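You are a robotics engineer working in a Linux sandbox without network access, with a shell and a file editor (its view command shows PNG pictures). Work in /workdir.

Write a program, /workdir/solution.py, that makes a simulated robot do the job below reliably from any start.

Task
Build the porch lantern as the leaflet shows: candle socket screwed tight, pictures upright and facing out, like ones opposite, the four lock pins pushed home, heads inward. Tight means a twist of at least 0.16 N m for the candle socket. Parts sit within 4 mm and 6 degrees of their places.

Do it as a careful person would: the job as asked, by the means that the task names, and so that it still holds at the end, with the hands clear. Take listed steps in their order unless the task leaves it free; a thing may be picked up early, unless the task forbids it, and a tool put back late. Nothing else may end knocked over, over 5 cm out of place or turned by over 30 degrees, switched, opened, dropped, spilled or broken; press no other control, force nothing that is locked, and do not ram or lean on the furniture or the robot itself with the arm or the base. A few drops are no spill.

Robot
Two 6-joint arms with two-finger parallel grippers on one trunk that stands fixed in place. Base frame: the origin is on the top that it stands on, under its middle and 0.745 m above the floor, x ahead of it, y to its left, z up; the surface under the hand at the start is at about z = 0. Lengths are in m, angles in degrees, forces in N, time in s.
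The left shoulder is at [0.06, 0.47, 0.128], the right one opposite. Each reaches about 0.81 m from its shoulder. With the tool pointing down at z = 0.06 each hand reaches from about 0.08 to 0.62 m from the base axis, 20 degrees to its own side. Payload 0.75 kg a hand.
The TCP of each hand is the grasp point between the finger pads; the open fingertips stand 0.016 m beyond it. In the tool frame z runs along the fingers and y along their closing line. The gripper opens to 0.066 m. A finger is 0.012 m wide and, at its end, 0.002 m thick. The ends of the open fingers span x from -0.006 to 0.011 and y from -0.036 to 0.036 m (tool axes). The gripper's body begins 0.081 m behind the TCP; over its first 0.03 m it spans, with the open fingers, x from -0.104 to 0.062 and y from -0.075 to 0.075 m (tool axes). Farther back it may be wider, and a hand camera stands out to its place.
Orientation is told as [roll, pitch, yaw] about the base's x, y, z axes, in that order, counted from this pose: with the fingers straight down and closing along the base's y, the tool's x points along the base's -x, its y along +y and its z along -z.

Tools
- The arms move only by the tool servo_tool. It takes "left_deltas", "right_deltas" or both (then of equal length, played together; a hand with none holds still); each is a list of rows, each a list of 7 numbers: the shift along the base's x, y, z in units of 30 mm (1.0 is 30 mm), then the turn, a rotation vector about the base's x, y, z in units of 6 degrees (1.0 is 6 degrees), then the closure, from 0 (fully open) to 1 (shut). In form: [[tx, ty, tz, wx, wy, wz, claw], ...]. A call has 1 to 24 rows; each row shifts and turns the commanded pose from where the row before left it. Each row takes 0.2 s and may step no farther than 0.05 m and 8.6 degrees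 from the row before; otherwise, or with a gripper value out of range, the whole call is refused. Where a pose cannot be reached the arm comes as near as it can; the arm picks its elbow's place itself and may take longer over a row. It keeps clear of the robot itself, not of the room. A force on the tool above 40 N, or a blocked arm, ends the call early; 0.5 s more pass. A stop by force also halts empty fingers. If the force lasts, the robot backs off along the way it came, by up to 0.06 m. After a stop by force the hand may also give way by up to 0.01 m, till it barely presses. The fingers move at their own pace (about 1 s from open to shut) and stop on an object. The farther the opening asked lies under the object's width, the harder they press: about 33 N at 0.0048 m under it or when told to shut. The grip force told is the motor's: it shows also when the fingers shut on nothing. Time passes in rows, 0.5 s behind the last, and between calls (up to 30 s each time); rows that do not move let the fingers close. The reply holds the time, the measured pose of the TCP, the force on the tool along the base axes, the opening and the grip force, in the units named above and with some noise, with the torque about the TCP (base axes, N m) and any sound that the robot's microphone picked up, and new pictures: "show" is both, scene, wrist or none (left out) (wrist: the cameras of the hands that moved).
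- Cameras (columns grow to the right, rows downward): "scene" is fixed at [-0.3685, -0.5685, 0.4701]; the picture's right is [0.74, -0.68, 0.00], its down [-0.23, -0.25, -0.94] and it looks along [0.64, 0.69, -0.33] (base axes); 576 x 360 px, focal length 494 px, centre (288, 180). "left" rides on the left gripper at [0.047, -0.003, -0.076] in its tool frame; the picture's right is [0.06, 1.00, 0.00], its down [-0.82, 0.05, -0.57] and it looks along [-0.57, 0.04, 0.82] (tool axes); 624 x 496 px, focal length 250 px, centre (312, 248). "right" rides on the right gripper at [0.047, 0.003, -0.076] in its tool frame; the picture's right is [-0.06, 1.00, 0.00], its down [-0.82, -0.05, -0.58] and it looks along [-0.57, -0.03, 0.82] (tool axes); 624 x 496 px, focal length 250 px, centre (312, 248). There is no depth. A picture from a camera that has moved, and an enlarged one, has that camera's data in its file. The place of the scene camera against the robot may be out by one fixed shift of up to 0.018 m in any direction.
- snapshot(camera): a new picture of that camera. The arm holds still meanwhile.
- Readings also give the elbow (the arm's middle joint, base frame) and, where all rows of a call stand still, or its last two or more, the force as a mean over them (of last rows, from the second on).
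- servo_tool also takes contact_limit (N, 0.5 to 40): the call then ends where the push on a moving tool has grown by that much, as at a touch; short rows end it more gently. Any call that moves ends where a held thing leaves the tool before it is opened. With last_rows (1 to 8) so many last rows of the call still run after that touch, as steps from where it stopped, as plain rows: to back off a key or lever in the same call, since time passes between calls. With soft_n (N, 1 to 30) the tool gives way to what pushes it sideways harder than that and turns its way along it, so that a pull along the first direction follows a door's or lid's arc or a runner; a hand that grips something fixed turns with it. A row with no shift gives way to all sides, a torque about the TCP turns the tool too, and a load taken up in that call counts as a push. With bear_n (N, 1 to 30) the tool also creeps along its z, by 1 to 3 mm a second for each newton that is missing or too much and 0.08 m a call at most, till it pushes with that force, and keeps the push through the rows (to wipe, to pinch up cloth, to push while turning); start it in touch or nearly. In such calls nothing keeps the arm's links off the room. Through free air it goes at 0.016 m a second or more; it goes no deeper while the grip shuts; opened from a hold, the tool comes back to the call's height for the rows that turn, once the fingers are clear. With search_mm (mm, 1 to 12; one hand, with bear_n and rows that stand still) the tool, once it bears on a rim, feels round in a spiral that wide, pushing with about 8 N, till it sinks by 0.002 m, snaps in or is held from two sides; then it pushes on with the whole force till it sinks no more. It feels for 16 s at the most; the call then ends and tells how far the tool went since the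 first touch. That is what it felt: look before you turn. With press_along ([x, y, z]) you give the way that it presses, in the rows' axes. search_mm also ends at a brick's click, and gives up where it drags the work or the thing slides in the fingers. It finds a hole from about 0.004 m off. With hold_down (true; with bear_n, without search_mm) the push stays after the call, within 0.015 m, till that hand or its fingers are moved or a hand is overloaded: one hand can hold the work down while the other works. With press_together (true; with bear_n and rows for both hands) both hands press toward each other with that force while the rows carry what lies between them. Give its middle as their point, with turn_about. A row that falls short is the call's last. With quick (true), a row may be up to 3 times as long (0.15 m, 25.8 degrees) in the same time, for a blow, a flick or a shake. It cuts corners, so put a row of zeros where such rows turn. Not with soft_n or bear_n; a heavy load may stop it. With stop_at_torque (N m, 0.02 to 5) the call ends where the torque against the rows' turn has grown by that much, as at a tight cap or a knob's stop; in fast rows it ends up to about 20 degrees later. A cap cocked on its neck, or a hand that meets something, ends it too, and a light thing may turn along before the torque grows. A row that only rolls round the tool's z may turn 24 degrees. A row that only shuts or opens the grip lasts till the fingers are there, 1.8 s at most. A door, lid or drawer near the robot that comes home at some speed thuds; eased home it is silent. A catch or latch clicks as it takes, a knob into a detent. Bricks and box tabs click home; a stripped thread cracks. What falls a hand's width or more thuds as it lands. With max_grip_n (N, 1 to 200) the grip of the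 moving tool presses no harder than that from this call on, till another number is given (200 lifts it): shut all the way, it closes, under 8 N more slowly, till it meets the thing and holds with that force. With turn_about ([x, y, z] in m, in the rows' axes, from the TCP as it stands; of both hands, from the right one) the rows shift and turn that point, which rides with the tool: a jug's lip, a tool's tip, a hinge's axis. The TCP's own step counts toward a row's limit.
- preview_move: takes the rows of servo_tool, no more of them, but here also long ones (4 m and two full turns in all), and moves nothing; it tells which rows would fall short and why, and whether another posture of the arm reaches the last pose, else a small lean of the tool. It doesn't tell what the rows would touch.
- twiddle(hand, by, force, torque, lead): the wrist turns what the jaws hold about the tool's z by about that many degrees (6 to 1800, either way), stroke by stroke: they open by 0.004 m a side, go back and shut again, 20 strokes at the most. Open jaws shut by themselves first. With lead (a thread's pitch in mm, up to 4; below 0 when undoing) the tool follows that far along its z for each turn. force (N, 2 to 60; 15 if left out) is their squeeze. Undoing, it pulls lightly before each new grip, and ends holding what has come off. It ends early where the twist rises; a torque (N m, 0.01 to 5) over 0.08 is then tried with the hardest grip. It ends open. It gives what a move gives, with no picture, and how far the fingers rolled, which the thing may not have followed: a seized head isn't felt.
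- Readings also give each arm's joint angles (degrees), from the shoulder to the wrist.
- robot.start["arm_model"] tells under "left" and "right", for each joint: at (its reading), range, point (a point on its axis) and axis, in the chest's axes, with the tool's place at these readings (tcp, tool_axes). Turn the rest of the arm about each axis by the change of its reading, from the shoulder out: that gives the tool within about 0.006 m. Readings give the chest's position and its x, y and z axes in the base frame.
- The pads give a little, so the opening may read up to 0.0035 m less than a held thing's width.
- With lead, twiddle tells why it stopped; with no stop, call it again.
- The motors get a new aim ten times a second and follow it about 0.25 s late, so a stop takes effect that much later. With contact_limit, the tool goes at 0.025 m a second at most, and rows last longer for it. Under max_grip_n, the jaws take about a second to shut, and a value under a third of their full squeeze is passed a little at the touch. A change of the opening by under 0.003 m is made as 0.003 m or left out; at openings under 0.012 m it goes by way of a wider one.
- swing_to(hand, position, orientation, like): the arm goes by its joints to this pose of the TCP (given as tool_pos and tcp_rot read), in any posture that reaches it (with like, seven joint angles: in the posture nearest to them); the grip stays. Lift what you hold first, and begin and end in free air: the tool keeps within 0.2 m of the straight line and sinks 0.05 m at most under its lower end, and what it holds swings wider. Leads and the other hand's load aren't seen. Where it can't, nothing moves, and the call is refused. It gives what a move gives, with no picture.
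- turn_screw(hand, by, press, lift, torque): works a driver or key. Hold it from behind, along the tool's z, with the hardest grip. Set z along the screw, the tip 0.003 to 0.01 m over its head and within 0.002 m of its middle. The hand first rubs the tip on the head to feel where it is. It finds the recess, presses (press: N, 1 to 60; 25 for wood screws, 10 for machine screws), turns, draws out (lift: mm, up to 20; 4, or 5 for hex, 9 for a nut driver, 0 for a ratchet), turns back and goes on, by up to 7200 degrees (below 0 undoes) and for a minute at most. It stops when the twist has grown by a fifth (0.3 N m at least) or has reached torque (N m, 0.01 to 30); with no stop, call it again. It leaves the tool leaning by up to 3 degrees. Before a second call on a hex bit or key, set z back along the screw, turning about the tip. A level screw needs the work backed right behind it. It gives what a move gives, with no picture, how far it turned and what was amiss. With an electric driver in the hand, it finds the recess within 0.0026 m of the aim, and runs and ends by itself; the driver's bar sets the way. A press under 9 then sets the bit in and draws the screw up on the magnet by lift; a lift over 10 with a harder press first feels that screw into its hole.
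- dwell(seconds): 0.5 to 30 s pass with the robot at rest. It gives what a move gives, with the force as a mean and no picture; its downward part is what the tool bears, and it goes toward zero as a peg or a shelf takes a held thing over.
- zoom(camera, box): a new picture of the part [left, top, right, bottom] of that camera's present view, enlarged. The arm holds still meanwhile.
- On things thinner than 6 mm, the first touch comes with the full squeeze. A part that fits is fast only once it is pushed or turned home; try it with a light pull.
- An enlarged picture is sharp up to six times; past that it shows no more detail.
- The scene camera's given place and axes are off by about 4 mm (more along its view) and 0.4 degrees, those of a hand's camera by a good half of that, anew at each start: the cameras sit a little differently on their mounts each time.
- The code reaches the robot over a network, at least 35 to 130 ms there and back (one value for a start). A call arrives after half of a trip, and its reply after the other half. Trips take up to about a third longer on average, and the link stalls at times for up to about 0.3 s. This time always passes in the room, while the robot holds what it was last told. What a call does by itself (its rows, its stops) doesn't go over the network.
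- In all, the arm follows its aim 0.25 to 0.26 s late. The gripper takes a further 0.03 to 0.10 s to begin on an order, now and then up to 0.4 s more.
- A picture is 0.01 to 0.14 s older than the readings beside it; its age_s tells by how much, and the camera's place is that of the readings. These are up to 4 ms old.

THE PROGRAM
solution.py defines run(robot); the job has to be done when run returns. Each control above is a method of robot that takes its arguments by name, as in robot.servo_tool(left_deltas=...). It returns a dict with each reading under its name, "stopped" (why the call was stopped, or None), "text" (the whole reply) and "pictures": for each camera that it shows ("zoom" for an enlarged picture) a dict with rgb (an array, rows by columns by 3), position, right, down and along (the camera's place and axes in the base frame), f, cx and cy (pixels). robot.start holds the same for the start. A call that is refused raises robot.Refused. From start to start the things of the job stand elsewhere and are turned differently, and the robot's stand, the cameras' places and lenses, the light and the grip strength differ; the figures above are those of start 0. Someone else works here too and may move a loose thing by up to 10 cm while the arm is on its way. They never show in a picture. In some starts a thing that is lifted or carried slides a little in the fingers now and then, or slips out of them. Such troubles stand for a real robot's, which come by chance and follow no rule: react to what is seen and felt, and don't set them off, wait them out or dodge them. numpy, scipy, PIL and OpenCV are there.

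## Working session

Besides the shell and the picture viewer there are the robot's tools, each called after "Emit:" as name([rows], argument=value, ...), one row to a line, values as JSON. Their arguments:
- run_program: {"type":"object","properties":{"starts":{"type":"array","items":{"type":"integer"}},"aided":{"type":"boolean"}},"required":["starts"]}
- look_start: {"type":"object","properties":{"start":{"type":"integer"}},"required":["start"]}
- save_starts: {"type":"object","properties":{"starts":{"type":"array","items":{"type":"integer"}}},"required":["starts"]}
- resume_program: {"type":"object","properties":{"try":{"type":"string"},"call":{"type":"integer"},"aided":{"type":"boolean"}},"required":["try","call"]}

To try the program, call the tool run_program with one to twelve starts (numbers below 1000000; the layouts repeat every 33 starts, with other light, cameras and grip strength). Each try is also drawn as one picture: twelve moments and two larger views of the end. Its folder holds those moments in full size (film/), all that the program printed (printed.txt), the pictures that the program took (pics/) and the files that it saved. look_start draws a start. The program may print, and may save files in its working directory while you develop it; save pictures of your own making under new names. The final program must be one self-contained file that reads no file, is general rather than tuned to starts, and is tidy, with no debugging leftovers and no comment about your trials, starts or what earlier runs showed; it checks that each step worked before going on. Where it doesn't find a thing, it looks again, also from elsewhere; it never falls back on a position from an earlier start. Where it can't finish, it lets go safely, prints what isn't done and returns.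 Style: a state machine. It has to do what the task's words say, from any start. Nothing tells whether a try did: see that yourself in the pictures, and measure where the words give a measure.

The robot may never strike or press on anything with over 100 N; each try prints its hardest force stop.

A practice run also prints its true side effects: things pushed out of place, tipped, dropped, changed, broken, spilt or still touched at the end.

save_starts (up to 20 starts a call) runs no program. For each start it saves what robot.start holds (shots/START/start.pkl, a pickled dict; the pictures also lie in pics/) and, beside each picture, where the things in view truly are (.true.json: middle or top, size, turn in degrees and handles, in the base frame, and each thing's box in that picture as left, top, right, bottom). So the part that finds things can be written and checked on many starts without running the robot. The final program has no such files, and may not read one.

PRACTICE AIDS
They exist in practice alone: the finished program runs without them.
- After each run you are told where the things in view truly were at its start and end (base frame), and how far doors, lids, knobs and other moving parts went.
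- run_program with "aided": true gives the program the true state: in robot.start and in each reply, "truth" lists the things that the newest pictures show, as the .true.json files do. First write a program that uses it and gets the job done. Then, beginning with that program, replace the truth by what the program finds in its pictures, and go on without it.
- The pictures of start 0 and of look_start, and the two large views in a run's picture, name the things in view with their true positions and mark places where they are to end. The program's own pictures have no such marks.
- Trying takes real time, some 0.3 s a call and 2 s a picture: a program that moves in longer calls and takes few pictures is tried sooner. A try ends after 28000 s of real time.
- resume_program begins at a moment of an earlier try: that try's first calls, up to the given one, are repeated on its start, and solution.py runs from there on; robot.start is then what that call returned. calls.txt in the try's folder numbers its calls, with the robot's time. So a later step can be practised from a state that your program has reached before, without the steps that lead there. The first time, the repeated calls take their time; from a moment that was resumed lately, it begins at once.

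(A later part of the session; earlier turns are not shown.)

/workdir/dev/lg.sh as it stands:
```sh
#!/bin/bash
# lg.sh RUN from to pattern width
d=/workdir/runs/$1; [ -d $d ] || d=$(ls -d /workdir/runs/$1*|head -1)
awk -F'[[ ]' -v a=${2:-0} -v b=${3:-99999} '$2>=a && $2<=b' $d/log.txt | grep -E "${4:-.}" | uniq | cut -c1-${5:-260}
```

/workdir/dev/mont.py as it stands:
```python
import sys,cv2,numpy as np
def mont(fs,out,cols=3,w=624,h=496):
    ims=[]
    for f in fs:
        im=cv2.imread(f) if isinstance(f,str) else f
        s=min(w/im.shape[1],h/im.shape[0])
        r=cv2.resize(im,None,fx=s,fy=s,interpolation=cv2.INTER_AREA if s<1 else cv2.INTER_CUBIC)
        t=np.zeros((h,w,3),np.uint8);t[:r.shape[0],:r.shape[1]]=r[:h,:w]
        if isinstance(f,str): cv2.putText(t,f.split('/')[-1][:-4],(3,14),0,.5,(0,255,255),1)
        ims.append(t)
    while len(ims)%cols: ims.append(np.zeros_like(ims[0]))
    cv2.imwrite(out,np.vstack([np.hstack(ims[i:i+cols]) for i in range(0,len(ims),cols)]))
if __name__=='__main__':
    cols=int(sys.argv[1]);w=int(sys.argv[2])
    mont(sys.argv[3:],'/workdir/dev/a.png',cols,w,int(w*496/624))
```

```bash
cd /workdir && cat src/b_shapes.py src/f_find.py
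```

```text
# ---------------------------------------------------------------- shapes (lengths in mm)

def rectangle(half_x, half_y, z, x=0.0, y=0.0):
    return np.array([(x + a * half_x, y + b * half_y, z)
                     for a, b in ((-1, -1), (1, -1), (1, 1), (-1, 1))], float)


def circle(radius, z, corners=32):
    angles = np.arange(corners) * 2 * np.pi / corners
    return np.c_[radius * np.cos(angles), radius * np.sin(angles), np.full(corners, z)]


def box(half_x, half_y, low, high, x=0.0, y=0.0):
    return np.r_[rectangle(half_x, half_y, low, x, y), rectangle(half_x, half_y, high, x, y)]


def drum(radius, low, high):
    return np.r_[circle(radius, low, 12), circle(radius, high, 12)]


def outline(corners):
    return list(zip(corners, np.roll(corners, -1, axis=0)))


def uprights(corners):
    return list(zip(*np.split(corners, 2)))


def wires(corners):
    low, high = np.split(corners, 2)
    return outline(low) + outline(high) + uprights(corners)


def along(edges, spacing):
    """Points spread over line segments, with the index of the segment of each."""
    counts = np.maximum(np.round(spacing), 1).astype(int)
    index = np.repeat(np.arange(len(edges)), counts)
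    share = (np.arange(len(index)) - (np.cumsum(counts) - counts)[index] + 0.5) / counts[index]
    return edges[index, 0] + (edges[index, 1] - edges[index, 0]) * share[:, None], index


class Shape:
    """Convex solids for collisions and sight lines, and the edges that show in a picture.

    A solid is given by its corners, a tube by its radius and the heights of its ends.
    """

    def __init__(self, solids, edges=(), tubes=(), symmetry=1, grain=6):
        self.solids, self.symmetry = solids, symmetry
        self.edges = np.array(edges, float).reshape(-1, 2, 3) * MM
        self.tubes = np.array(tubes, float).reshape(-1, 3) * MM
        self.corners = np.vstack(solids) * MM
        self.centre = (self.corners.min(0) + self.corners.max(0)) / 2
        self.half = self.corners.max(0) - self.centre
        self.radius = norm(self.corners - self.centre, axis=1).max()
        hulls = [ConvexHull(np.array(solid) * MM) for solid in solids]
        planes = [np.unique(hull.equations.round(7), axis=0) for hull in hulls]
        most = max(len(faces) for faces in planes)
        self.planes = np.array([np.resize(faces, (most, 4)) for faces in planes])
        sides = np.vstack([hull.points[hull.simplices[:, pair]]
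                           for hull in hulls for pair in ([0, 1], [1, 2], [0, 2])])
        points, _ = along(sides, norm(sides[:, 1] - sides[:, 0], axis=1) / (grain * MM / 2))
        faces = [np.array([(a, b, 1 - a - b) for a in shares for b in shares if a + b < 1]) @ triangle
                 for hull in hulls for triangle in hull.points[hull.simplices]
                 for shares in [np.arange(0.1, 1, min(0.02 / np.ptp(triangle, axis=0).max(), 1))]]
        points = np.vstack([self.corners, points, *faces])
        _, first = np.unique(np.round(points / (grain * MM)), axis=0, return_index=True)
        self.skin = points[np.union1d(first, np.arange(len(self.corners)))]

    def distance(self, points):
        """Lower bound of each point's distance from the shape; negative inside."""
        return (self.planes[..., :3] @ points.T + self.planes[..., 3:]).max(1).min(0)

    def blocks(self, points, eye, margin):
        """Which of the points the shape, grown by a margin, hides from an eye."""
        start = self.planes[..., :3] @ points.T + self.planes[..., 3:] - margin
        slope = self.planes[..., :3] @ (eye - points).T
        crossing = -start / np.where(np.abs(slope) < 1e-12, 1e-12, slope)
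        enter = np.where(slope < 0, crossing, 0).max(1).clip(0)
        leave = np.where(slope >= 0, crossing, 1).min(1).clip(None, 1)
        return (leave > enter).any(0)

    def contours(self, eye):
        """The edges, with the outlines of the tubes as an eye sees them."""
        lines = [self.edges]
        for radius, low, high in self.tubes:
            half = np.arccos(min(radius / max(np.hypot(eye[0], eye[1]), 1e-6), 1))
            for angle in np.arctan2(eye[1], eye[0]) + np.array([-half, half]):
                x, y = radius * np.cos(angle), radius * np.sin(angle)
                lines.append([[(x, y, low), (x, y, high)]])
        return np.concatenate(lines)


class Group:
    """Shapes that move as one and are fitted to a picture together; each has its pose in the group."""

    def __init__(self, members):
        self.members = [(where, inverse(where), shape) for where, shape in members]

    def blocks(self, points, eye, margin):
        return np.any([shape.blocks(apply(back, points), apply(back, eye), margin)
                       for _, back, shape in self.members], axis=0)

    def contours(self, eye):
        return np.concatenate([apply(where, shape.contours(apply(back, eye))) for where, back, shape in self.members])


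PITCH = 60
BASE_TOP = 34
STUD_TOP = 42
POST_FOOT = 22
POST_BODY = 140
POST_TOP = 171
FRAME_THICKNESS = 12
PANEL_HALF_WIDTH = 53
PANEL_HEIGHT = 139
SOCKET_HEIGHT = 30
SOCKET_FLOOR = 15
POST_PLACES = rectangle(32.5, 32.5, 31)
RACK_SLOTS = (-66, -22, 22, 66)
RACK_FLOOR = 8
CORNERS = ((-PITCH, -PITCH), (PITCH, -PITCH), (PITCH, PITCH), (-PITCH, PITCH))


def base_shape(half=80, low=10.5, mortise=6.9, stud=4):
    plate = box(half, half, low, BASE_TOP)
    edges = wires(plate) + outline(circle(stud - 1, STUD_TOP, 12))
    for x, y in CORNERS:
        edges += outline(rectangle(mortise, mortise, BASE_TOP, x, y))
    return Shape([plate, box(half - 6, half - 6, 0, low), drum(stud, BASE_TOP, STUD_TOP)], edges,
                 [(stud, BASE_TOP, STUD_TOP - 1)], 4)


def post_shape(half=10.85, body=POST_BODY, top=POST_TOP, foot=POST_FOOT, tenon=6, groove=3.3,
               bevel=1.5, hole=3, hole_low=12, hole_high=19):
    """Origin at the lower shoulder; grooves on the +x and +y faces, pin hole along x."""
    shaft = box(half, half, 0, body)
    head, heel = box(tenon, tenon, body, top - 2), box(tenon, tenon, 2 - foot, 0)
    edges = wires(shaft) + uprights(head) + uprights(heel)
    edges += outline(rectangle(tenon - bevel, tenon - bevel, top))
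    edges += outline(rectangle(tenon - bevel, tenon - bevel, -foot))
    for side in (-1, 1):
        edges += [((half, side * groove, 0), (half, side * groove, body)),
                  ((side * groove, half, 0), (side * groove, half, body))]
        window = rectangle((hole_high - hole_low) / 2, hole, side * tenon,
                           body + (hole_low + hole_high) / 2)
        edges += outline(window[:, ::-1])
    tips = [np.r_[block, rectangle(tenon - bevel, tenon - bevel, z)]
            for block, z in ((head, top), (heel, -foot))]
    return Shape([shaft] + tips, edges, grain=5)


def panel_shape(with_front, half=PANEL_HALF_WIDTH, thick=2.5, height=PANEL_HEIGHT, stile=8.9, rail=9.7):
    """Origin in the middle of the lower edge; the picture and the lattice over it face -y."""
    slab, left, right = box(half, thick, 0, height), stile - half, half - stile
    front = [((x, -thick, rail), (x, -thick, height - rail)) for x in (left, -34, -32, 32, 34, right)]
    front += [((left, -thick, z), (right, -thick, z)) for z in (rail, 23, 25, 33, 35, 104, 106, 114, 116, height - rail)]
    return Shape([slab], wires(slab) + front * with_front)


def frame_shape(half=76, thick=FRAME_THICKNESS, hole=6.6, window=46, bar=12, bow=22, top=44):
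    """Origin in the middle of the underside; the handle runs along x."""
    edges = wires(box(half, half, 0, thick))
    for x, y in CORNERS:
        edges += outline(rectangle(hole, hole, thick, x, y))
    for side in (-1, 1):
        edges += outline(rectangle(window, (window - bar) / 2, thick, y=side * (window + bar) / 2))
    handle = [box(bow + 3, 3, top - 6, top)] + [box(3, 3, thick, top, x) for x in (-bow, bow)]
    rim, middle = (half - window) / 2, (half + window) / 2
    bars = [box(half, bar, 0, thick)] + [box(half, rim, 0, thick, y=y) for y in (-middle, middle)]
    bars += [box(rim, half, 0, thick, x) for x in (-middle, middle)]
    return Shape(bars + handle, edges, symmetry=2)


def socket_shape(radius=21, lip=19, bore=17.75, sunk=28.8, neck=12.2, low=13):
    edges = outline(circle(radius, SOCKET_HEIGHT)) + outline(circle(lip, SOCKET_HEIGHT))
    edges += outline(circle(bore, sunk)) + outline(circle(radius, low)) + outline(circle(neck, 0, 24))
    return Shape([drum(radius, low, sunk), drum(neck, 0, low)], edges,
                 [(radius, low, SOCKET_HEIGHT), (neck, 0, low)], 0)


def candle_shape(radius=17, low=1.5, high=51.5, rim=15.9, top=53):
    edges = outline(circle(radius, low)) + outline(circle(rim, top))
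    body = np.r_[drum(radius, low, high), circle(rim, top, 12), circle(rim, 0, 12)]
    return Shape([body, drum(3.5, top, 73)], edges, [(radius, low, high), (3.5, 56, 64)], 0)


def pin_shape(back=13.8, half=5.9, height=15.9, shank=2.7, high=6, taper=22, tip=1.6, tip_low=1,
              tip_high=4.2):
    """Origin on the ground under the front of the head; the tip points along +x."""
    head = box(back / 2, half, 0, height, -back / 2)
    stem = box(taper / 2, shank, 0, high, taper / 2)
    point = np.array([(26, -tip, tip_low), (26, tip, tip_low), (26, -tip, tip_high), (26, tip, tip_high)])
    edges = wires(head) + [stem[pair] for pair in ([0, 1], [3, 2], [4, 5], [7, 6])]
    edges += list(zip(stem[[1, 2, 5, 6]], point)) + outline(point[[0, 1, 3, 2]])
    return Shape([head, np.r_[stem, point]], edges, grain=4)


def holder_shape(half_x, half_y, height, symmetry, holes):
    block = box(half_x, half_y, 0, height)
    return Shape([block], wires(block) + [edge for hole in holes for edge in outline(hole)],
                 symmetry=symmetry, grain=8)


def on_leaflet(across, up):
    """Points of the leaflet, which leans back from the middle of its lower edge."""
    return np.array([(v * np.sin(30.5 * DEG), u, v * np.cos(30.5 * DEG)) for v in up for u in across])


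def leaflet_shape(half=212, height=306):
    sheet = on_leaflet((-half, half), (0, height))
    return Shape([np.r_[sheet, sheet + (4, 0, 0)]], outline(sheet[[0, 1, 3, 2]]), grain=20)


BASE, POST, FRAME = base_shape(), post_shape(), frame_shape()
PANEL, UNREAD_PANEL = panel_shape(True), panel_shape(False)
SOCKET, CANDLE, PIN, LEAFLET = socket_shape(), candle_shape(), pin_shape(), leaflet_shape()
POST_HOLDER = holder_shape(56, 56, 31, 4, [rectangle(6.6, 6.6, 31, x, y) for x, y, _ in POST_PLACES])
LANTERN = Shape([box(80, 80, 0, BASE_TOP + POST_TOP)], grain=10)
PANEL_HOLDER = holder_shape(62, 82, 26, 2, [rectangle(54, 3.1, 26, y=y) for y in RACK_SLOTS])

FINGER = Shape([np.r_[rectangle(6, 1, 16, 2.5, 1), rectangle(29, 12, -45, 2.5, 15),
                      rectangle(29, 12.5, -58, 2.5, 16), rectangle(22, 12, -78, 2.5, 16)]], grain=5)
PALM = Shape([box(30, 76, -108, -77), box(30, 24, -140, -84, -87), box(22, 14, -96, -70, 44),
              box(50, 30, -135, -85, -15), drum(55, -178, -130), drum(42, -235, -178)], grain=12)
FOREARM_LINK = Shape([box(28, 32, -30, 300)], grain=20)
UPPER_LINK = Shape([np.r_[box(30, 40, -30, 300), box(30, 40, 270, 330, 60)]], grain=25)
PEDESTAL = Shape([drum(75, -128, -45), drum(68, -45, 30)], grain=15)
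TRUNK = Shape([drum(48, 0, 50), drum(41, 0, 600) @ rot_y(25 * DEG) + (0, 0, 50)], grain=20)


def finger_poses(opening):
    """The two fingers in the tool's frame; one is the mirror image of the other."""
    return [pose((0, side * opening / 2, 0), np.diag([1.0, side, 1.0])) for side in (1, -1)]


# ---------------------------------------------------------------- finding things by colour

RESTING = spread([15, 15, 0.4], [0.2, 0.2, 10])
LEANING = spread([15, 15, 0.5], [2.5, 0.3, 10])
TUMBLED = spread([15, 15, 6], [6, 6, 10])
QUARTERS = [pose(rotation=rot_z(quarter * np.pi / 2)) for quarter in range(4)]
TABLE_HUE = np.array([0.25, 0.32])
# Ranges of log brightness, log red/green and log green/blue, counted from the table's colour.
COLOURS = {
    'dark': ((-0.95, -0.1), (-0.14, 0.08), (-0.34, -0.11)),
    'red': ((-1.8, 0.2), (0.12, 0.9), (-0.25, 0.3)),
    'brass': ((-1.6, 0.6), (-0.15, 0.4), (0.17, 1.5)),
    'wood': ((0.22, 1.2), (-0.3, -0.06), (-0.15, 0.06)),
    'wax': ((0.25, 1.2), (-0.3, -0.11), (-0.25, -0.08)),
    'maple': ((-1.8, 0.3), (0.5, 2.5), (-0.6, 0.3)),
    'pine': ((-2.0, 0.0), (-1.6, -0.42), (-0.4, 0.6)),
}
# How light the leaflet is, from 0 to 9, in squares of 20 mm, row by row from its top left corner.
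LEAFLET_PRINT = np.array([int(digit) for digit in (
    '877778877777999999999' '898678867898799889979' '898779877988898889989' '999999999999998999679'
    '964788599979976794459' '722375467555875794469' '986864447657854584458' '888865558999886898789'
    '688678865887899988888' '888888788988875788888' '866684358545732362237' '754485467445733362226'
    '754475557555622362236' '744674467546886876667' '776777677767777777777')])


def log_colours(rgb):
    logs = np.log(cv2.GaussianBlur(rgb.astype(np.float32), (0, 0), 0.7) + 8)
    return np.dstack([logs.mean(2), logs[..., 0] - logs[..., 1], logs[..., 1] - logs[..., 2]])


def in_work_area(points):
    return ((points[..., :2] > WORK_AREA[0]) & (points[..., :2] < WORK_AREA[1])).all(-1)


class Pattern:
    """Points of a resting shape that show its colour from above, and points that do not.

    `rests` are the shape's poses among these points; they look alike but for small features.
    """

    def __init__(self, name, shape, colour, marks, blanks, step, least, prior=RESTING, rests=(np.eye(4),)):
        self.name, self.shape, self.colour, self.least = name, shape, colour, least
        self.marks, self.blanks, self.step = np.vstack(marks) * MM, np.vstack(blanks) * MM, step * MM
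        self.prior, self.rests = prior, rests
        symmetry = 1 if prior is TUMBLED else shape.symmetry
        reach = norm((self.marks - self.marks[0])[:, :2], axis=1).max()
        count = int(2 * np.pi / symmetry * reach / self.step) + 1 if symmetry else 1
        self.yaws = np.arange(count) * 2 * np.pi / max(symmetry, 1) / count


def lying(middle, radius, turns=(np.eye(4),)):
    """Poses of an upright shape on its side, either end first, with its middle over the origin."""
    return [pose(UP * radius * MM, rot_y(sense * np.pi / 2)) @ pose(-UP * middle * MM, rot_z((sense < 0) * np.pi)) @ one
            for sense in (1, -1) for one in turns]


def lattice(xs, ys, zs):
    return np.array(list(itertools.product(xs, ys, zs)), float)


def border(half, z, count=4):
    return along(np.array(outline(rectangle(half, half, z))), np.full(4, count))[0]


def post_set_shape():
    """The holder with its posts, as far as they look the same in any turn."""
    solids, edges = [box(56, 56, 0, 31)], wires(box(56, 56, 0, 31))
    for x, y, z in POST_PLACES:
        shaft, head = box(11, 11, z, z + POST_BODY, x, y), box(6, 6, z + POST_BODY, z + POST_TOP, x, y)
        solids += [shaft, head]
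        edges += wires(shaft) + uprights(head)
    return Shape(solids, edges, symmetry=4)


def rail_shape():
    """The top rail of a panel, which shows from above however the panels hide each other."""
    rail = box(PANEL_HALF_WIDTH, 2.5, PANEL_HEIGHT - 9, PANEL_HEIGHT)
    return Shape([rail], outline(rail[4:]) + uprights(rail), symmetry=2)


RAIL_TOP = RACK_FLOOR + PANEL_HEIGHT
PATTERNS = [
    Pattern('base', BASE, 'dark', [lattice((12, -12, 34, -34), (20, -20, 36, -36), [BASE_TOP]), border(70, BASE_TOP)],
            [border(92, BASE_TOP)], 7, 0.72),
    Pattern('post holder', post_set_shape(), 'red',
            [place + lattice([0], [0], (165, 135, 100, 60, 15)) for place in POST_PLACES],
            [lattice((-60, 0, 60), (-32, 32), (100, 165)), lattice((-32, 32), (-60, 0, 60), (100, 165)),
             POST_PLACES + (0, 0, 190)], 5, 0.5),
    Pattern('panel', rail_shape(), 'wood', [lattice((0, -12, 12, -24, 24, -36, 36, -49, 49), [0], [RAIL_TOP])],
            [lattice((-30, 0, 30), (-9, 9), [RAIL_TOP]), lattice((-59, -58, 58, 59), (-1, 1), [RAIL_TOP])],
            2, 0.65, LEANING, [pose(UP * RACK_FLOOR * MM)]),
    Pattern('frame', FRAME, 'dark', [lattice((35, -35), [0], [12]), border(68, 12), border(53, 12, 3)],
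            [border(88, 12), lattice((-25, 0, 25), (-29, 29), [12])], 6, 0.6, rests=QUARTERS[:2]),
    Pattern('socket', SOCKET, 'brass', [[(0, 0, 28)], circle(16, 29, 12)], [circle(30, 26, 12)], 3, 0.55),
    Pattern('candle', CANDLE, 'wax', [circle(9, 50, 6), circle(14, 50, 10)], [circle(25, 50, 12)], 3, 0.5),
    Pattern('pin', PIN, 'wood', [[(-7, 0, 16)], lattice((-10, -4), (-3, 3), [16]), lattice((8, 12, 16, 20, 23), [0], [6])],
            [lattice((12, 20), (-8, 8), [6]), [(33, 0, 6), (-21, 0, 16), (-7, 12, 16), (-7, -12, 16)]], 1.6, 0.55),
    Pattern('socket', SOCKET, 'brass', [lattice((0, -5, 5), (0, -14, 14), [21]), lattice([-16], (-6, 6), [21])],
            [lattice((-18, 0), (-28, 28), [21]), lattice((-32, 22), (-12, 12), [21])], 3, 0.5, TUMBLED, lying(21.5, 21)),
    Pattern('candle', CANDLE, 'wax', [lattice((0, -10, 10, -21, 21), (0, -11, 11), [17])],
            [lattice((-18, 0, 18), (-25, 25), [17]), lattice((-42, 42), (-12, 12), [17])], 3, 0.5, TUMBLED, lying(26.5, 17)),
    Pattern('post', POST, 'red', [lattice((0, -20, 20, -42, 42, -64, 64), (-6, 6), [11]), lattice((-80, 80), [0], [11])],
            [lattice((-50, 0, 50), (-25, 25), [11]), lattice((-82, 82), (-13, 13), [11])], 4, 0.5, TUMBLED,
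            lying(POST_BODY / 2, 11, QUARTERS)),
]


class Colours:
    """A picture's colours, counted from the table's, and which pixels show no known thing.

    Things are sought on the table, or else on the flat top of a support.
    """

    def __init__(self, world, picture, support=None):
        self.picture, self.where, self.support = picture, picture.camera.pose(), support
        self.level = apply(support.pose(), support.shape.solids[0] * MM)[:, 2].max() if support else 0.0
        self.values = log_colours(picture.rgb)
        grid = np.stack(np.meshgrid(*(np.arange(3, size + 3, 6) for size in picture.size)), -1)
        ground = self.on_plane(grid.reshape(-1, 2), self.level + 2 * MM)
        clear = ~world.screen(picture.camera, self.where)(apply(inverse(self.where), ground))
        self.clear = clear.reshape(grid.shape[:2])
        cells = np.minimum(grid.reshape(-1, 2), picture.size - 1)[clear & in_work_area(ground)]
        table = self.values[cells[:, 1], cells[:, 0]]
        table = table[(np.abs(table[:, 1:] - TABLE_HUE) < 0.09).all(1)]
        if len(table) > 700 and not support:
            picture.camera.table_colours.append(np.median(table, axis=0))
        self.values -= np.median(picture.camera.table_colours or [(4.75, *TABLE_HUE)], axis=0)

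    def on_plane(self, pixels, height):
        """Where the pixels' rays meet a level plane, or else a point far along them."""
        rays = np.c_[(pixels - self.picture.centre) / self.picture.focal, np.ones(len(pixels))]
        rays = rays @ self.where[:3, :3].T
        length = (self.where[2, 3] - height) / np.maximum(-rays[:, 2:], 1e-6)
        return self.where[:3, 3] + rays * np.clip(length, 0.01, 2)

    def mask(self, colour):
        low, high = np.array(COLOURS[colour]).T
        return ((self.values > low) & (self.values < high)).all(2)

    def sample(self, mask, points):
        """The mask at points of the base frame, and which of them can be told."""
        pixels = self.picture.project(apply(inverse(self.where), points))
        x, y = np.moveaxis(np.clip(pixels.round(), 0, self.picture.size - 1).astype(int), -1, 0)
        return mask[y, x], self.picture.contains(pixels, 0) & self.clear[y // 6, x // 6]

    def leaflet_pose(self):
        """The pose at which the picture is most like the leaflet's print, or None if it is nowhere like it."""
        light = cv2.GaussianBlur(self.picture.rgb.mean(2), (0, 0), 1.5)
        squares = on_leaflet(np.arange(200, -201, -20), np.arange(290, 0, -20)) * MM
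        places, best = lattice(np.arange(0.42, 0.7, 0.012), np.arange(-0.25, 0.45, 0.012), [0]), (0.0, None)
        for yaw in np.arange(-12, 13, 2) * DEG:
            values, told = self.sample(light, places[:, None] + squares @ rot_z(yaw).T)
            seen, printed = ((one - (one * told).sum(1, keepdims=True) / (told.sum(1, keepdims=True) + 1e-6)) * told
                             for one in (values, LEAFLET_PRINT))
            likeness = (seen * printed).sum(1) / (norm(seen, axis=1) * norm(printed, axis=1) + 1e-6)
            likeness *= told.mean(1) > 0.35
            if likeness.max() > max(best[0], 0.8):
                best = (likeness.max(), pose(places[likeness.argmax()], rot_z(yaw)))
        return best[1]

    def candidates(self, pattern, count=4):
        """The poses at which a pattern matches best."""
        mask = self.mask(pattern.colour)
        y, x = np.nonzero(mask)
        keys = self.on_plane(np.c_[x, y][self.clear[y // 6, x // 6]], pattern.marks[0, 2] + self.level)
        keys = keys[in_work_area(keys)]
        if self.support:
            keys = keys[self.support.shape.distance(apply(inverse(self.support.pose()), keys) * (1, 1, 0)) < 8 * MM]
        keys = keys[np.unique(np.round(keys[:, :2] / pattern.step) @ (1, 4096), return_index=True)[1]]
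        keys = keys[RANDOM.permutation(len(keys))[:2500]]
        scores, poses = [], []
        for yaw in pattern.yaws:
            origins = keys - rot_z(yaw) @ pattern.marks[0]
            score = np.zeros(len(keys))
            for points, sign, share in ((pattern.marks, 1, 0.75), (pattern.blanks, -1, 0.5)):
                hits, told = self.sample(mask, origins[:, None] + points @ rot_z(yaw).T)
                score += sign * (hits & told).sum(1) / np.maximum(told.sum(1), 1)
                score -= told.mean(1) < share
            scores.append(score)
            poses.append(np.c_[origins[:, :2], np.full(len(keys), yaw)])
        scores, poses, found = np.concatenate(scores), np.concatenate(poses), []
        while len(found) < count and len(scores) and scores.max() > pattern.least:
            x, y, yaw = poses[(scores + 1e-3 * RANDOM.random(len(scores))).argmax()]
            found.append(pose((x, y, self.level), rot_z(yaw)))
            scores[norm(poses[:, :2] - (x, y), axis=1) < min(pattern.shape.radius, 0.025) + 3 * pattern.step] = -1
        return found
```

```bash
cd /workdir && python dev/mont.py 3 640 runs/039_start347/o175.jpg runs/039_start347/o176.jpg runs/039_start347/o183.jpg runs/039_start347/o196.jpg runs/039_start347/o197.jpg runs/039_start347/o198.jpg; dev/lg.sh 039_start347 985 1001 "." 330;  dev/lg.sh 039_start347 1085 1101 "fit G" 200 | awk '{print $(NF-3),$(NF-2),$(NF-1),$NF, $2}' | grep -v BAD | sort -k2 -n -r | head -12
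```

```text
[987 p174 1633s]  adv r left 1.0 (lat|left|F) 1.3|21.3|3 1.2|18.8|3 1.0|14.7|3 0.7|11.0|4 0.3|8.1|4 0.3|4.5|4 0.4|1.0|3 rot [ 0.1  0.2 -0. ] w 18.7
[988 p174 1635s]  grip r 0.0 -> 4.0 24.3 shift [-0.4  0.5 -0.2]
[989 p175 1635s] o175 right z1.8 Gbase 138 0.80 s0.6 0.2|Gpanelholder 670 0.60 s0.6 0.1|base 81 0.81 s0.8 0.2|panel1 68 0.92 s0.8 1.3|panelholder 128 0.65 s0.8 0.2|post3 19 0.69 s0.2 0.1|panel2 510 0.62 s0.6 0.1|panel3 23 0.94 s0.3 0.0
[999 p175 1646s]  adv r left -0.1 (lat|left|F) 1.6|33.8|1 1.1|33.7|6 4.1|31.7|9 2.5|25.9|6 1.7|22.6|7 1.2|16.1|5 1.3|11.7|7 0.2|6.5|7 1.1|1.9|8 0.7|-0.1|7 rot [ 0.1 -0.1 -0. ] w 4.0
[1000 p176 1646s] o176 right z1.7 Gbase 306 0.69 s0.7 0.2|Gpanelholder 719 0.16 s0.9 BAD 0.1|base 77 0.77 s0.3 0.1|panel1 68 0.93 s0.3 0.2|panelholder 89 0.22 s0.6 BAD 0.1|post0 32 0.81 s0.0 0.0|post3 37 0.47 s0.6 BAD 0.2|panel2 609 0.14 s1.3 BAD 0.3|panel3 149 0.70 s1.1 0.2|pin3 21 0.43 s0.8 BAD 0.3
[1000 p176 1646s] == carry real 3263 cpu 298
726 0.50 s6.0 57.5 p197
725 0.50 s3.6 10.0 p197
724 0.50 s4.4 54.2 p197
724 0.50 s3.6 40.9 p197
724 0.50 s3.5 39.0 p197
726 0.49 s3.1 11.6 p197
693 0.49 s4.0 60.9 p198
693 0.49 s3.9 55.1 p198
693 0.49 s3.7 47.9 p198
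693 0.49 s3.4 40.9 p198
693 0.49 s3.2 39.3 p198
693 0.49 s2.7 11.4 p198
```

View /workdir/dev/a.png

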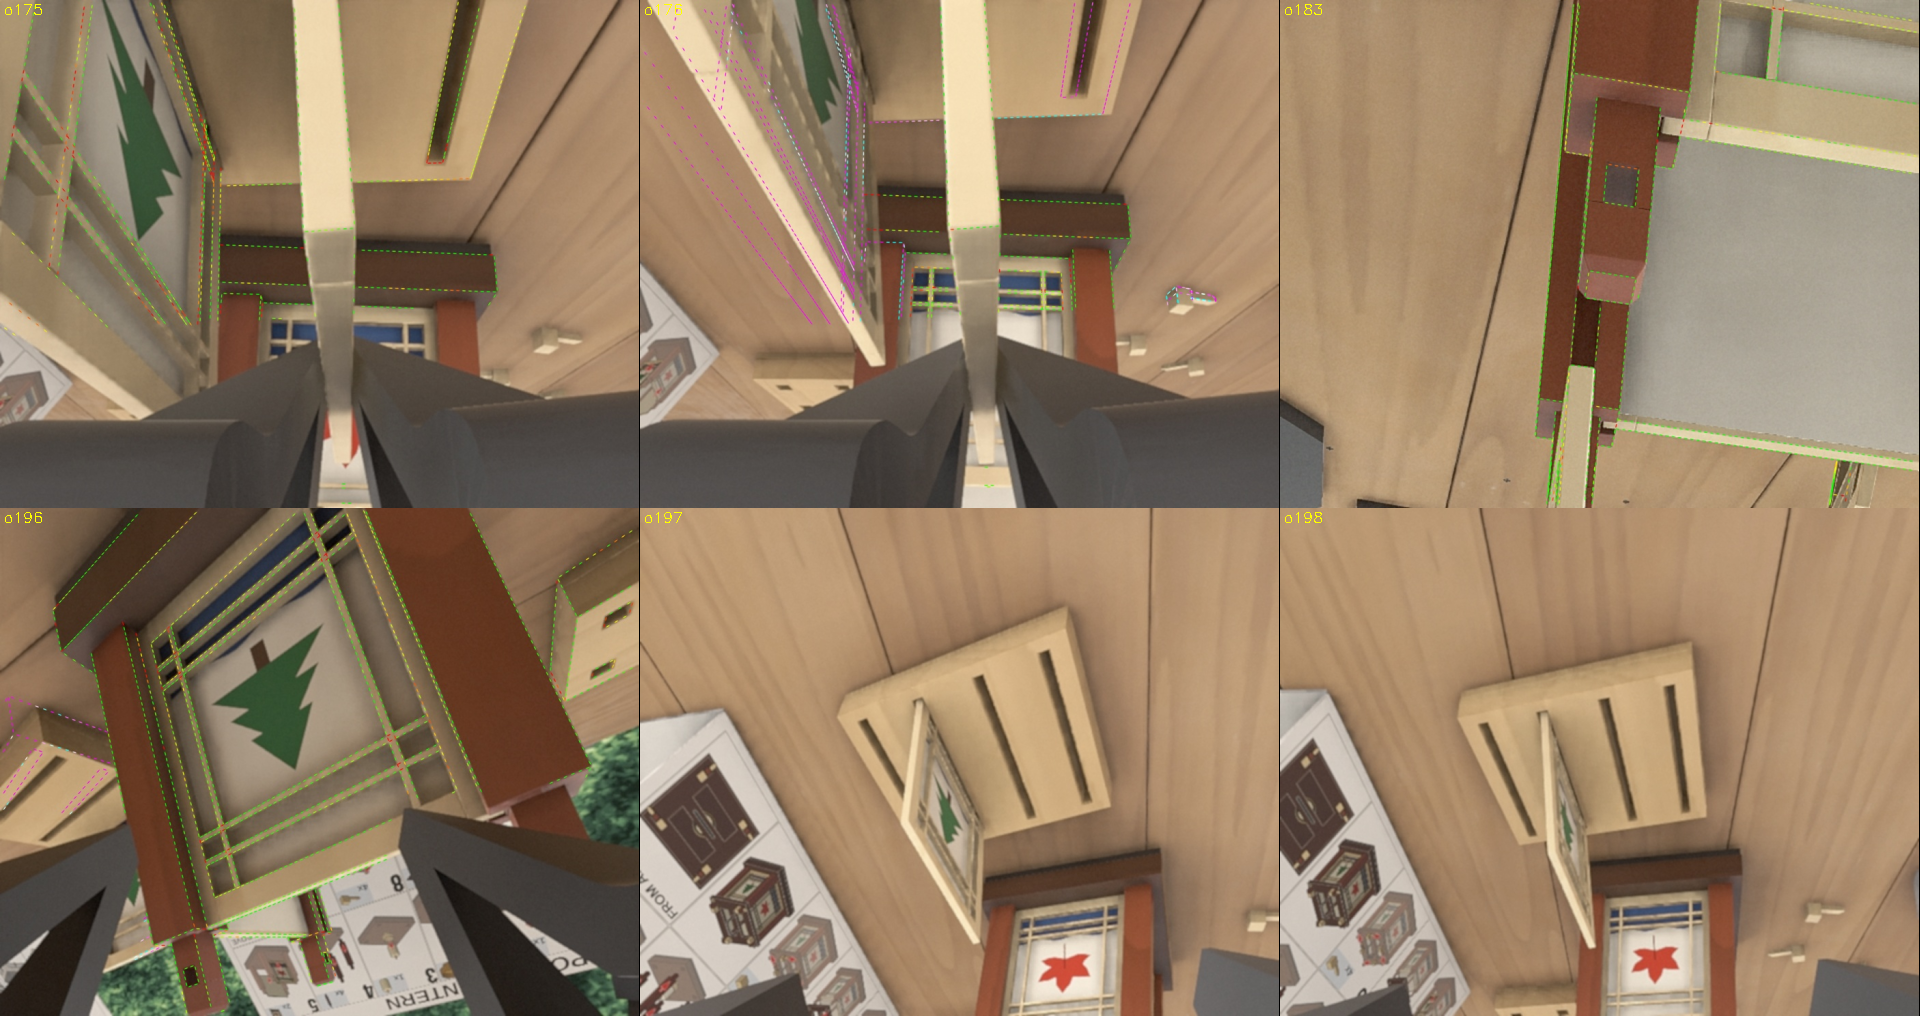

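```bash
cd /workdir && grep -n "FAILED" runs/039_start356/log.txt | head; dev/lg.sh 039_start356 0 200 "out of reach|FAILED|short" 400 | head -20; grep -B6 "FAILED study_finds the left" runs/039_start356/log.txt | cut -c1-330 | head -30;  grep -B5 "FAILED study_finds the left" runs/039_start357/log.txt | cut -c1-330 | head -30
```

```text
94:[125 p49 272s] FAILED study_finds the left arm was stopped on its way: out of reach
100:[130 p49 280s] FAILED study_finds the left arm was stopped on its way: out of reach
1061:[1417 p239 2217s] FAILED grasp the fingers did not close on the pin
1145:[1530 p258 2390s] FAILED approach the pin is not where it was
1237:[1632 p276 2551s] FAILED choose no grip brings the pin to its place
1257:[1642 p279 2575s] FAILED choose no grip brings the pin to its place
1276:[1651 p282 2594s] FAILED choose no grip brings the pin to its place
1295:[1660 p285 2612s] FAILED choose no grip brings the pin to its place
1314:[1669 p288 2631s] FAILED choose no grip brings the pin to its place
1333:[1678 p291 2650s] FAILED choose no grip brings the pin to its place
[124 p49 271s] ["left hand out of reach, approached as far as the arm can: row 24 (row 24: the arm would meet the robot's body; short by 0.006 m and 6.0 degrees)"]
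[125 p49 272s] FAILED study_finds the left arm was stopped on its way: out of reach
[129 p49 279s] ["left hand out of reach, approached as far as the arm can: row 16 (row 16: the arm would meet the robot's body; short by 0.003 m and 6.0 degrees)"]
[130 p49 280s] FAILED study_finds the left arm was stopped on its way: out of reach
[140 p51 303s] PLAN 2.0 socket right grip0 lean0 [ 0.  0. 33.] -> [120. -40.   0.] short0 4s
[140 p51 303s] MOVE socket right grip0 lean0 [ 0.  0. 33.] -> [120. -40.   0.] short0
[184 p56 363s] PLAN 1.2 socket left grip135 lean0 [ 0.  0. 33.] -> [366.  99.  34.] short0 3s
[184 p56 363s] MOVE socket left grip135 lean0 [ 0.  0. 33.] -> [366.  99.  34.] short0
[120 p48 257s]  mv l 28  at [103.4 114.7 108.6] miss [-0.8 -0.3 -2.1] [ 0.2 -0.2 -0.5] F [1.1, -0.9, 3.8] Mz -0.22 w 65.9 eq [-0.3, 0.3, -0.2, 0.3, -0.0, 0.0] sag [-0.0, 0.5, 0.5, 0.1, 0.1, 0.1]
[121 p49 257s] o049 left z3.6 pin3 168 0.72 s0.3 0.3
[121 p49 257s] == choose real 450 cpu 50
[121 p49 257s] == study_finds real 450 cpu 50
[124 p49 271s] ["left hand out of reach, approached as far as the arm can: row 24 (row 24: the arm would meet the robot's body; short by 0.006 m and 6.0 degrees)"]
[125 p49 272s]  mv l 27  at [188.4 380.7 101.7] miss [ -4.8 -14.7  -0.2] [-0.8  9.9 -9.5] F [-0.2, -1.7, -0.9] Mz 0.01 w 65.9 eq [-0.3, 1.6, -2.4, -3.4, 0.2, 13.6] sag [-0.0, 0.5, 0.5, 0.1, 0.1, 0.1]
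[125 p49 272s] FAILED study_finds the left arm was stopped on its way: out of reach
[125 p49 272s] == recover real 466 cpu 51
[127 p49 274s] == choose real 467 cpu 51
[127 p49 274s] == study_finds real 467 cpu 51
[129 p49 279s] ["left hand out of reach, approached as far as the arm can: row 16 (row 16: the arm would meet the robot's body; short by 0.003 m and 6.0 degrees)"]
[130 p49 280s]  mv l 23  at [149.5 367.6  85.8] miss [29.4 69.9 -6.6] [ 88.9 -20.5 140.7] F [2.3, -1.4, -1.5] Mz 0.01 w 65.9 eq [-16.2, -3.2, -2.3, 34.0, 2.5, -187.3] sag [-0.0, 0.5, 0.5, 0.1, 0.1, 0.1]
[130 p49 280s] FAILED study_finds the left arm was stopped on its way: out of reach
[127 p44 262s] == choose real 429 cpu 48
[127 p44 262s] == study_finds real 429 cpu 48
[130 p44 272s]  mv r 25  at [ 265.2 -377.1  351.9] miss [-3.7 -1.6  2.3] [ 0.1 -0.5 -0.1] F [2.6, 2.9, 5.3] Mz 0.02 w 66.0 eq [0.2, -0.8, 0.1, -0.2, 0.3, 0.2] sag [0.1, 0.6, 0.4, 0.0, 0.2, 0.1]
[133 p44 280s] ["left hand out of reach, approached as far as the arm can: row 6 (row 6: the arm would meet the robot's body; short by 0.007 m and 3.0 degrees)"]
[134 p44 281s]  mv l 16  at [118.3 335.1 100.9] miss [ 6.6 -0.4  2.6] [ 2.1 -1.5  2.2] F [-0.2, 0.5, -1.8] Mz -0.01 w 66.0 eq [0.0, -0.6, -1.1, 1.0, -0.0, -3.6] sag [0.1, 0.4, 0.4, -0.1, -0.0, -0.0]
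[134 p44 281s] FAILED study_finds the left arm was stopped on its way: out of reach
[134 p44 281s] == recover real 447 cpu 48
[136 p44 283s] == choose real 449 cpu 48
[136 p44 283s] == study_finds real 449 cpu 48
[138 p44 288s] ["left hand out of reach, approached as far as the arm can: row 17 (row 17: the arm would meet the robot's body; short by 0.003 m and 4.0 degrees)"]
[139 p44 289s]  mv l 20  at [145.2 386.9  87.4] miss [ -57.8 -131.1  -11.3] [ 72.9 -53.  141.5] F [0.0, -0.1, -1.5] Mz 0.04 w 66.0 eq [-12.5, -0.0, 0.0, -34.7, 0.8, 184.8] sag [0.1, 0.4, 0.4, -0.1, -0.0, -0.0]
[139 p44 289s] FAILED study_finds the left arm was stopped on its way: out of reach
```

```bash
cd /workdir && cat src/g_plan.py; sed -n 95,179p src/a_base.py
```

```text
# ---------------------------------------------------------------- keeping clear

TRAVEL_MARGIN = 14 * MM
FAR = 35 * MM
OUTSIDE_HEIGHT = 0.27
TALLEST = 0.215
RETREATS = ((0, 0.03), (0, 0.07), (0, 0.12), (0, 0.18), (0.03, 0), (0.06, 0.02), (0.12, 0.04))
FOLDING = np.array([0, -0.25, 0.2, 0, -0.05, 0])


class Room:
    """What one arm has to keep clear of, as points on the surfaces."""

    def __init__(self, arm, skip=(), extra=(), slack=0.0):
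        world = arm.world
        self.arm, self.floor, self.area = arm, world.floor - slack, world.area
        self.overreach = min(arm.room(arm.joints), 0) - 1.5 * DEG
        solids = world.solids([arm, arm.held, *skip]) + [(*solid, None) for solid in extra]
        solids += [(other.shoulder.local, PEDESTAL, None) for other in world.arms]
        clouds = [np.c_[apply(where, shape.skin),
                        np.full(len(shape.skin), 12 * MM if isinstance(owner, Arm) else 0)]
                  for where, shape, owner in solids]
        self.cloud = np.vstack(clouds)
        self.pedestal = np.arange(len(self.cloud)) >= sum(len(cloud) for cloud in clouds[:-2])

    @staticmethod
    def distance(where, shape, cloud):
        local = (cloud[:, :3] - where[:3, 3]) @ where[:3, :3]
        near = (np.abs(local - shape.centre) < shape.half + FAR).all(1)
        return (shape.distance(local[near]) - cloud[near, 3]).min() if near.any() else FAR

    def gap(self, where, shape, cloud):
        """The gap to the things, to the floor and to what may stand outside the work area."""
        corners = apply(where, shape.corners)
        inside = np.minimum(corners[:, :2] - self.area[0], self.area[1] - corners[:, :2]).min(1)
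        return min(self.distance(where, shape, cloud), corners[:, 2].min() - self.floor,
                   np.maximum(inside + TRAVEL_MARGIN, corners[:, 2] - OUTSIDE_HEIGHT).min())

    def clearance(self, joints, opening=None, load=None):
        """The least gap round the arm and a load (shape, pose in the tool); negative if none."""
        arm = self.arm
        if arm.room(joints) < self.overreach:
            return -1.0
        solids = arm.solids(joints, opening)
        tool = solids[2][0]
        near = self.cloud[((self.cloud[:, :3] - tool[:3, 3]) ** 2).sum(1) < 0.28 ** 2]
        gaps = [self.gap(*solids[0], near), self.gap(*solids[1], near),
                self.gap(*solids[2], near) - 5 * MM,
                self.distance(*solids[3], self.cloud[~self.pedestal]) - 10 * MM,
                apply(solids[3][0], FOREARM_LINK.corners)[:, 2].min() - self.floor - 10 * MM,
                self.distance(*solids[4], self.cloud[~self.pedestal & (self.cloud[:, 2] > 0.15)]) - 10 * MM]
        if load:
            gaps.append(self.gap(tool @ load[1], load[0], near))
        return min(gaps)

    def free_roll(self, sense, opening):
        """How far the last joint can turn one way; out of a narrow place it may turn as long as the gap grows."""
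        joints, step = self.arm.joints.copy(), np.r_[np.zeros(5), sense * 6 * DEG]
        while abs(joints[5] + step[5]) < 160 * DEG or joints[5] * sense < 0:
            if self.clearance(joints + step, opening) < min(6 * MM, self.clearance(joints, opening)):
                break
            joints += step
        return joints[5] - self.arm.joints[5]

    def route(self, goal):
        """Joint angles from the present ones to a goal, round everything in the way.

        A load is kept about as upright as it is at the ends, unless no such way is found.
        """
        arm, start = self.arm, self.arm.joints
        load = arm.held and (arm.held.shape, arm.held.local)
        ends = [(arm.pose_at(joints), self.clearance(joints, load=load)) for joints in (start, goal)]

        def passable(joints):
            tool = arm.pose_at(joints)
            if load and tilt_of(tool @ load[1]) > sway + max(tilt_of(end @ load[1]) for end, _ in ends):
                return False
            aways = [(max(norm(tool[:3, 3] - end[:3, 3]) - 0.03, 0), gap) for end, gap in ends]
            need = min(margin, *(gap - 1.5 * MM + min(0.2 + 30 * away ** 2, 0.8) * away for away, gap in aways))
            return self.clearance(joints, load=load) >= need

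        nodes = [start, goal] + [arm.joints_for(raised(end @ pose(-UP * back), height))
                                 for end, _ in ends for back, height in RETREATS]
        blocked, cleared, tested = set(), set(), 2
        for attempt, margin in enumerate(np.linspace(TRAVEL_MARGIN, 0.6 * TRAVEL_MARGIN, 13)):
            sway = 0.4 if attempt < 3 else np.pi
            if load and attempt == 3:
                blocked.clear()
            nodes[tested:] = [joints for joints in nodes[tested:] if arm.room(joints) > 0 and passable(joints)]
            tested, scaled = len(nodes), np.array(nodes) * JOINT_LEVERS
            lengths = norm(scaled[:, None] - scaled, axis=2) + 0.01
            for _ in range(200):
                for leg in blocked:
                    lengths[leg] = np.inf
                chain, length = cheapest_chain(lengths)
                if length == np.inf:
                    break
                for a, b in [leg for leg in zip(chain, chain[1:]) if leg not in cleared]:
                    steps = joint_line(nodes[a], nodes[b])
                    if not all(passable(steps[k]) for k in RANDOM.permutation(len(steps) - 1)):
                        blocked.add((a, b))
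                        break
                    cleared.add((a, b))
                else:
                    return [nodes[index] for index in chain[1:]]
            for joints, (end, _) in zip((start, goal), ends):
                for _ in range(8):
                    place = blend(ends[0][0], ends[1][0], RANDOM.random())[:3, 3] + RANDOM.normal(0, 0.08, 3)
                    place[2] = RANDOM.uniform(0.15, 0.42)
                    nodes.append(arm.joints_for(pose(place, rot_z(RANDOM.normal(0, 1)) @ end[:3, :3])))
                    nodes.append(joints + RANDOM.normal(FOLDING, 0.1) * RANDOM.uniform(0.3, 2))
        raise StepFailed(f'no free way for the {arm.name} arm')


JOINT_LEVERS = np.array([0.55, 0.5, 0.45, 0.25, 0.3, 0.12])


def joint_line(start, end):
    count = int(norm((end - start) * JOINT_LEVERS) / 0.016) + 1
    return [start + (end - start) * (k + 1) / count for k in range(count)]


def cheapest_chain(costs):
    """The cheapest way from the first node of a cost matrix to the second, and its cost."""
    total, before = dijkstra(np.where(np.isfinite(costs), costs + 1e-6, 0), indices=0, return_predecessors=True)
    chain = [1]
    while np.isfinite(total[1]) and chain[0] != 0:
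        chain.insert(0, int(before[chain[0]]))
    return chain, total[1]


def travel(arm, joints):
    """Takes an arm through free air to joint angles."""
    arm.anchor()
    chain = [arm.joints] + Room(arm).route(joints)
    path = [step for a, b in zip(chain, chain[1:]) for step in joint_line(a, b)[::-2][::-1]]
    stopped = arm.follow(path + path[-1:], pace=0.025 if arm.held else 0.04)
    if stopped:
        raise StepFailed(f'the {arm.name} arm was stopped on its way: {stopped}')
    if norm(arm.pose()[:3, 3] - arm.pose_at(joints)[:3, 3]) > 6 * MM:
        arm.follow([joints])


def adjoint(frame):
    """Takes a small motion in a frame's own axes to the axes of its parent."""
    (x, y, z), rotation = frame[:3, 3], frame[:3, :3]
    result = np.zeros((6, 6))
    result[:3, :3] = result[3:, 3:] = rotation
    result[:3, 3:] = np.array([[0, -z, y], [z, 0, -x], [-y, x, 0]]) @ rotation
    return result


def shortened(vector, amount):
    return vector * max(0, 1 - amount / (norm(vector) + 1e-9))


def limited(vector, length):
    return vector - shortened(vector, length)


def spread(shift, angle):
    """Covariance of a pose from its standard deviations in mm and degrees."""
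    return np.diag(np.r_[np.ones(3) * shift * MM, np.ones(3) * angle * DEG] ** 2)


def yaw_of(frame):
    return np.arctan2(frame[1, 0], frame[0, 0])


def tilt_of(frame):
    return np.arccos(np.clip(frame[2, 2], -1, 1))


def tool_rotation(heading, lean, spin=0.0):
    """Tool that points down, leaned towards a heading and spun about its own axis."""
    return rot_z(heading) @ rot_y(-lean) @ TOOL_DOWN @ rot_z(spin)


# ---------------------------------------------------------------- arm kinematics

UPPER_ARM = np.array([0.06, 0.0, 0.3])
UPPER, CRANK = norm(UPPER_ARM), np.arctan2(UPPER_ARM[0], UPPER_ARM[2])
FOREARM = 0.3
HAND = 0.1997
STRETCH = 0.601
JOINT_LOW = np.array([-150, -100, 14, -168, 9, -168]) * DEG
JOINT_HIGH = np.array([150, 68, 152, 168, 125, 168]) * DEG
JOINT_STOPS = np.array([[-172, -103, 13, -174, 3, -174], [172, 69.8, 156, 174, 125.8, 174]]) * DEG


def links(joints):
    """Poses of the upper arm, the forearm and the tool, seen from the shoulder."""
    upper = rot_z(joints[0]) @ rot_y(joints[1])
    fore = upper @ rot_y(joints[2])
    hand = fore @ rot_z(joints[3]) @ rot_y(joints[4]) @ rot_z(joints[5])
    elbow = upper @ UPPER_ARM
    tool = elbow + fore[:, 2] * FOREARM + hand[:, 2] * HAND
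    return pose(rotation=upper), pose(elbow, fore), pose(tool, hand)


def forward(joints):
    return links(joints)[2]


def joint_twists(joints):
    """The tool's motion about the shoulder for a unit turn of each joint."""
    upper, fore, tool = links(joints)
    wrist = tool[:3, 3] - HAND * tool[:3, 2]
    points = np.array([upper[:3, 3], upper[:3, 3], fore[:3, 3], wrist, wrist, wrist])
    axes = np.array([UP, upper[:3, 1], upper[:3, 1], fore[:3, 2],
                     fore[:3, :3] @ rot_z(joints[3])[:, 1], tool[:3, 2]])
    return np.vstack([np.cross(points, axes).T, axes.T])


def solve_joints(tools):
    """Joint angles for tool poses seen from the shoulder; beyond reach the arm is stretched."""
    x, y, z = np.moveaxis(tools[..., :3, 3] - HAND * tools[..., :3, 2], -1, 0)
    cosine = (x * x + y * y + z * z - UPPER ** 2 - FOREARM ** 2) / (2 * UPPER * FOREARM)
    bend, waist = np.arccos(np.clip(cosine, -1, 1)), np.arctan2(y, x)
    slope = np.arctan2(np.hypot(x, y), z) - np.arctan2(FOREARM * np.sin(bend), UPPER + FOREARM * np.cos(bend))
    first, second, third = np.moveaxis(tools[..., :3, :3], (-2, -1), (0, 1))
    ahead, left = np.cos(waist) * first + np.sin(waist) * second, np.cos(waist) * second - np.sin(waist) * first
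    c, s = np.cos(slope + bend), np.sin(slope + bend)
    down, outward = c * ahead - s * third, s * ahead + c * third
    return np.stack([waist, slope - CRANK, bend + CRANK, np.arctan2(left[2], down[2]),
                     np.arctan2(np.hypot(left[2], down[2]), outward[2]), np.arctan2(outward[1], -outward[0])], -1)
```

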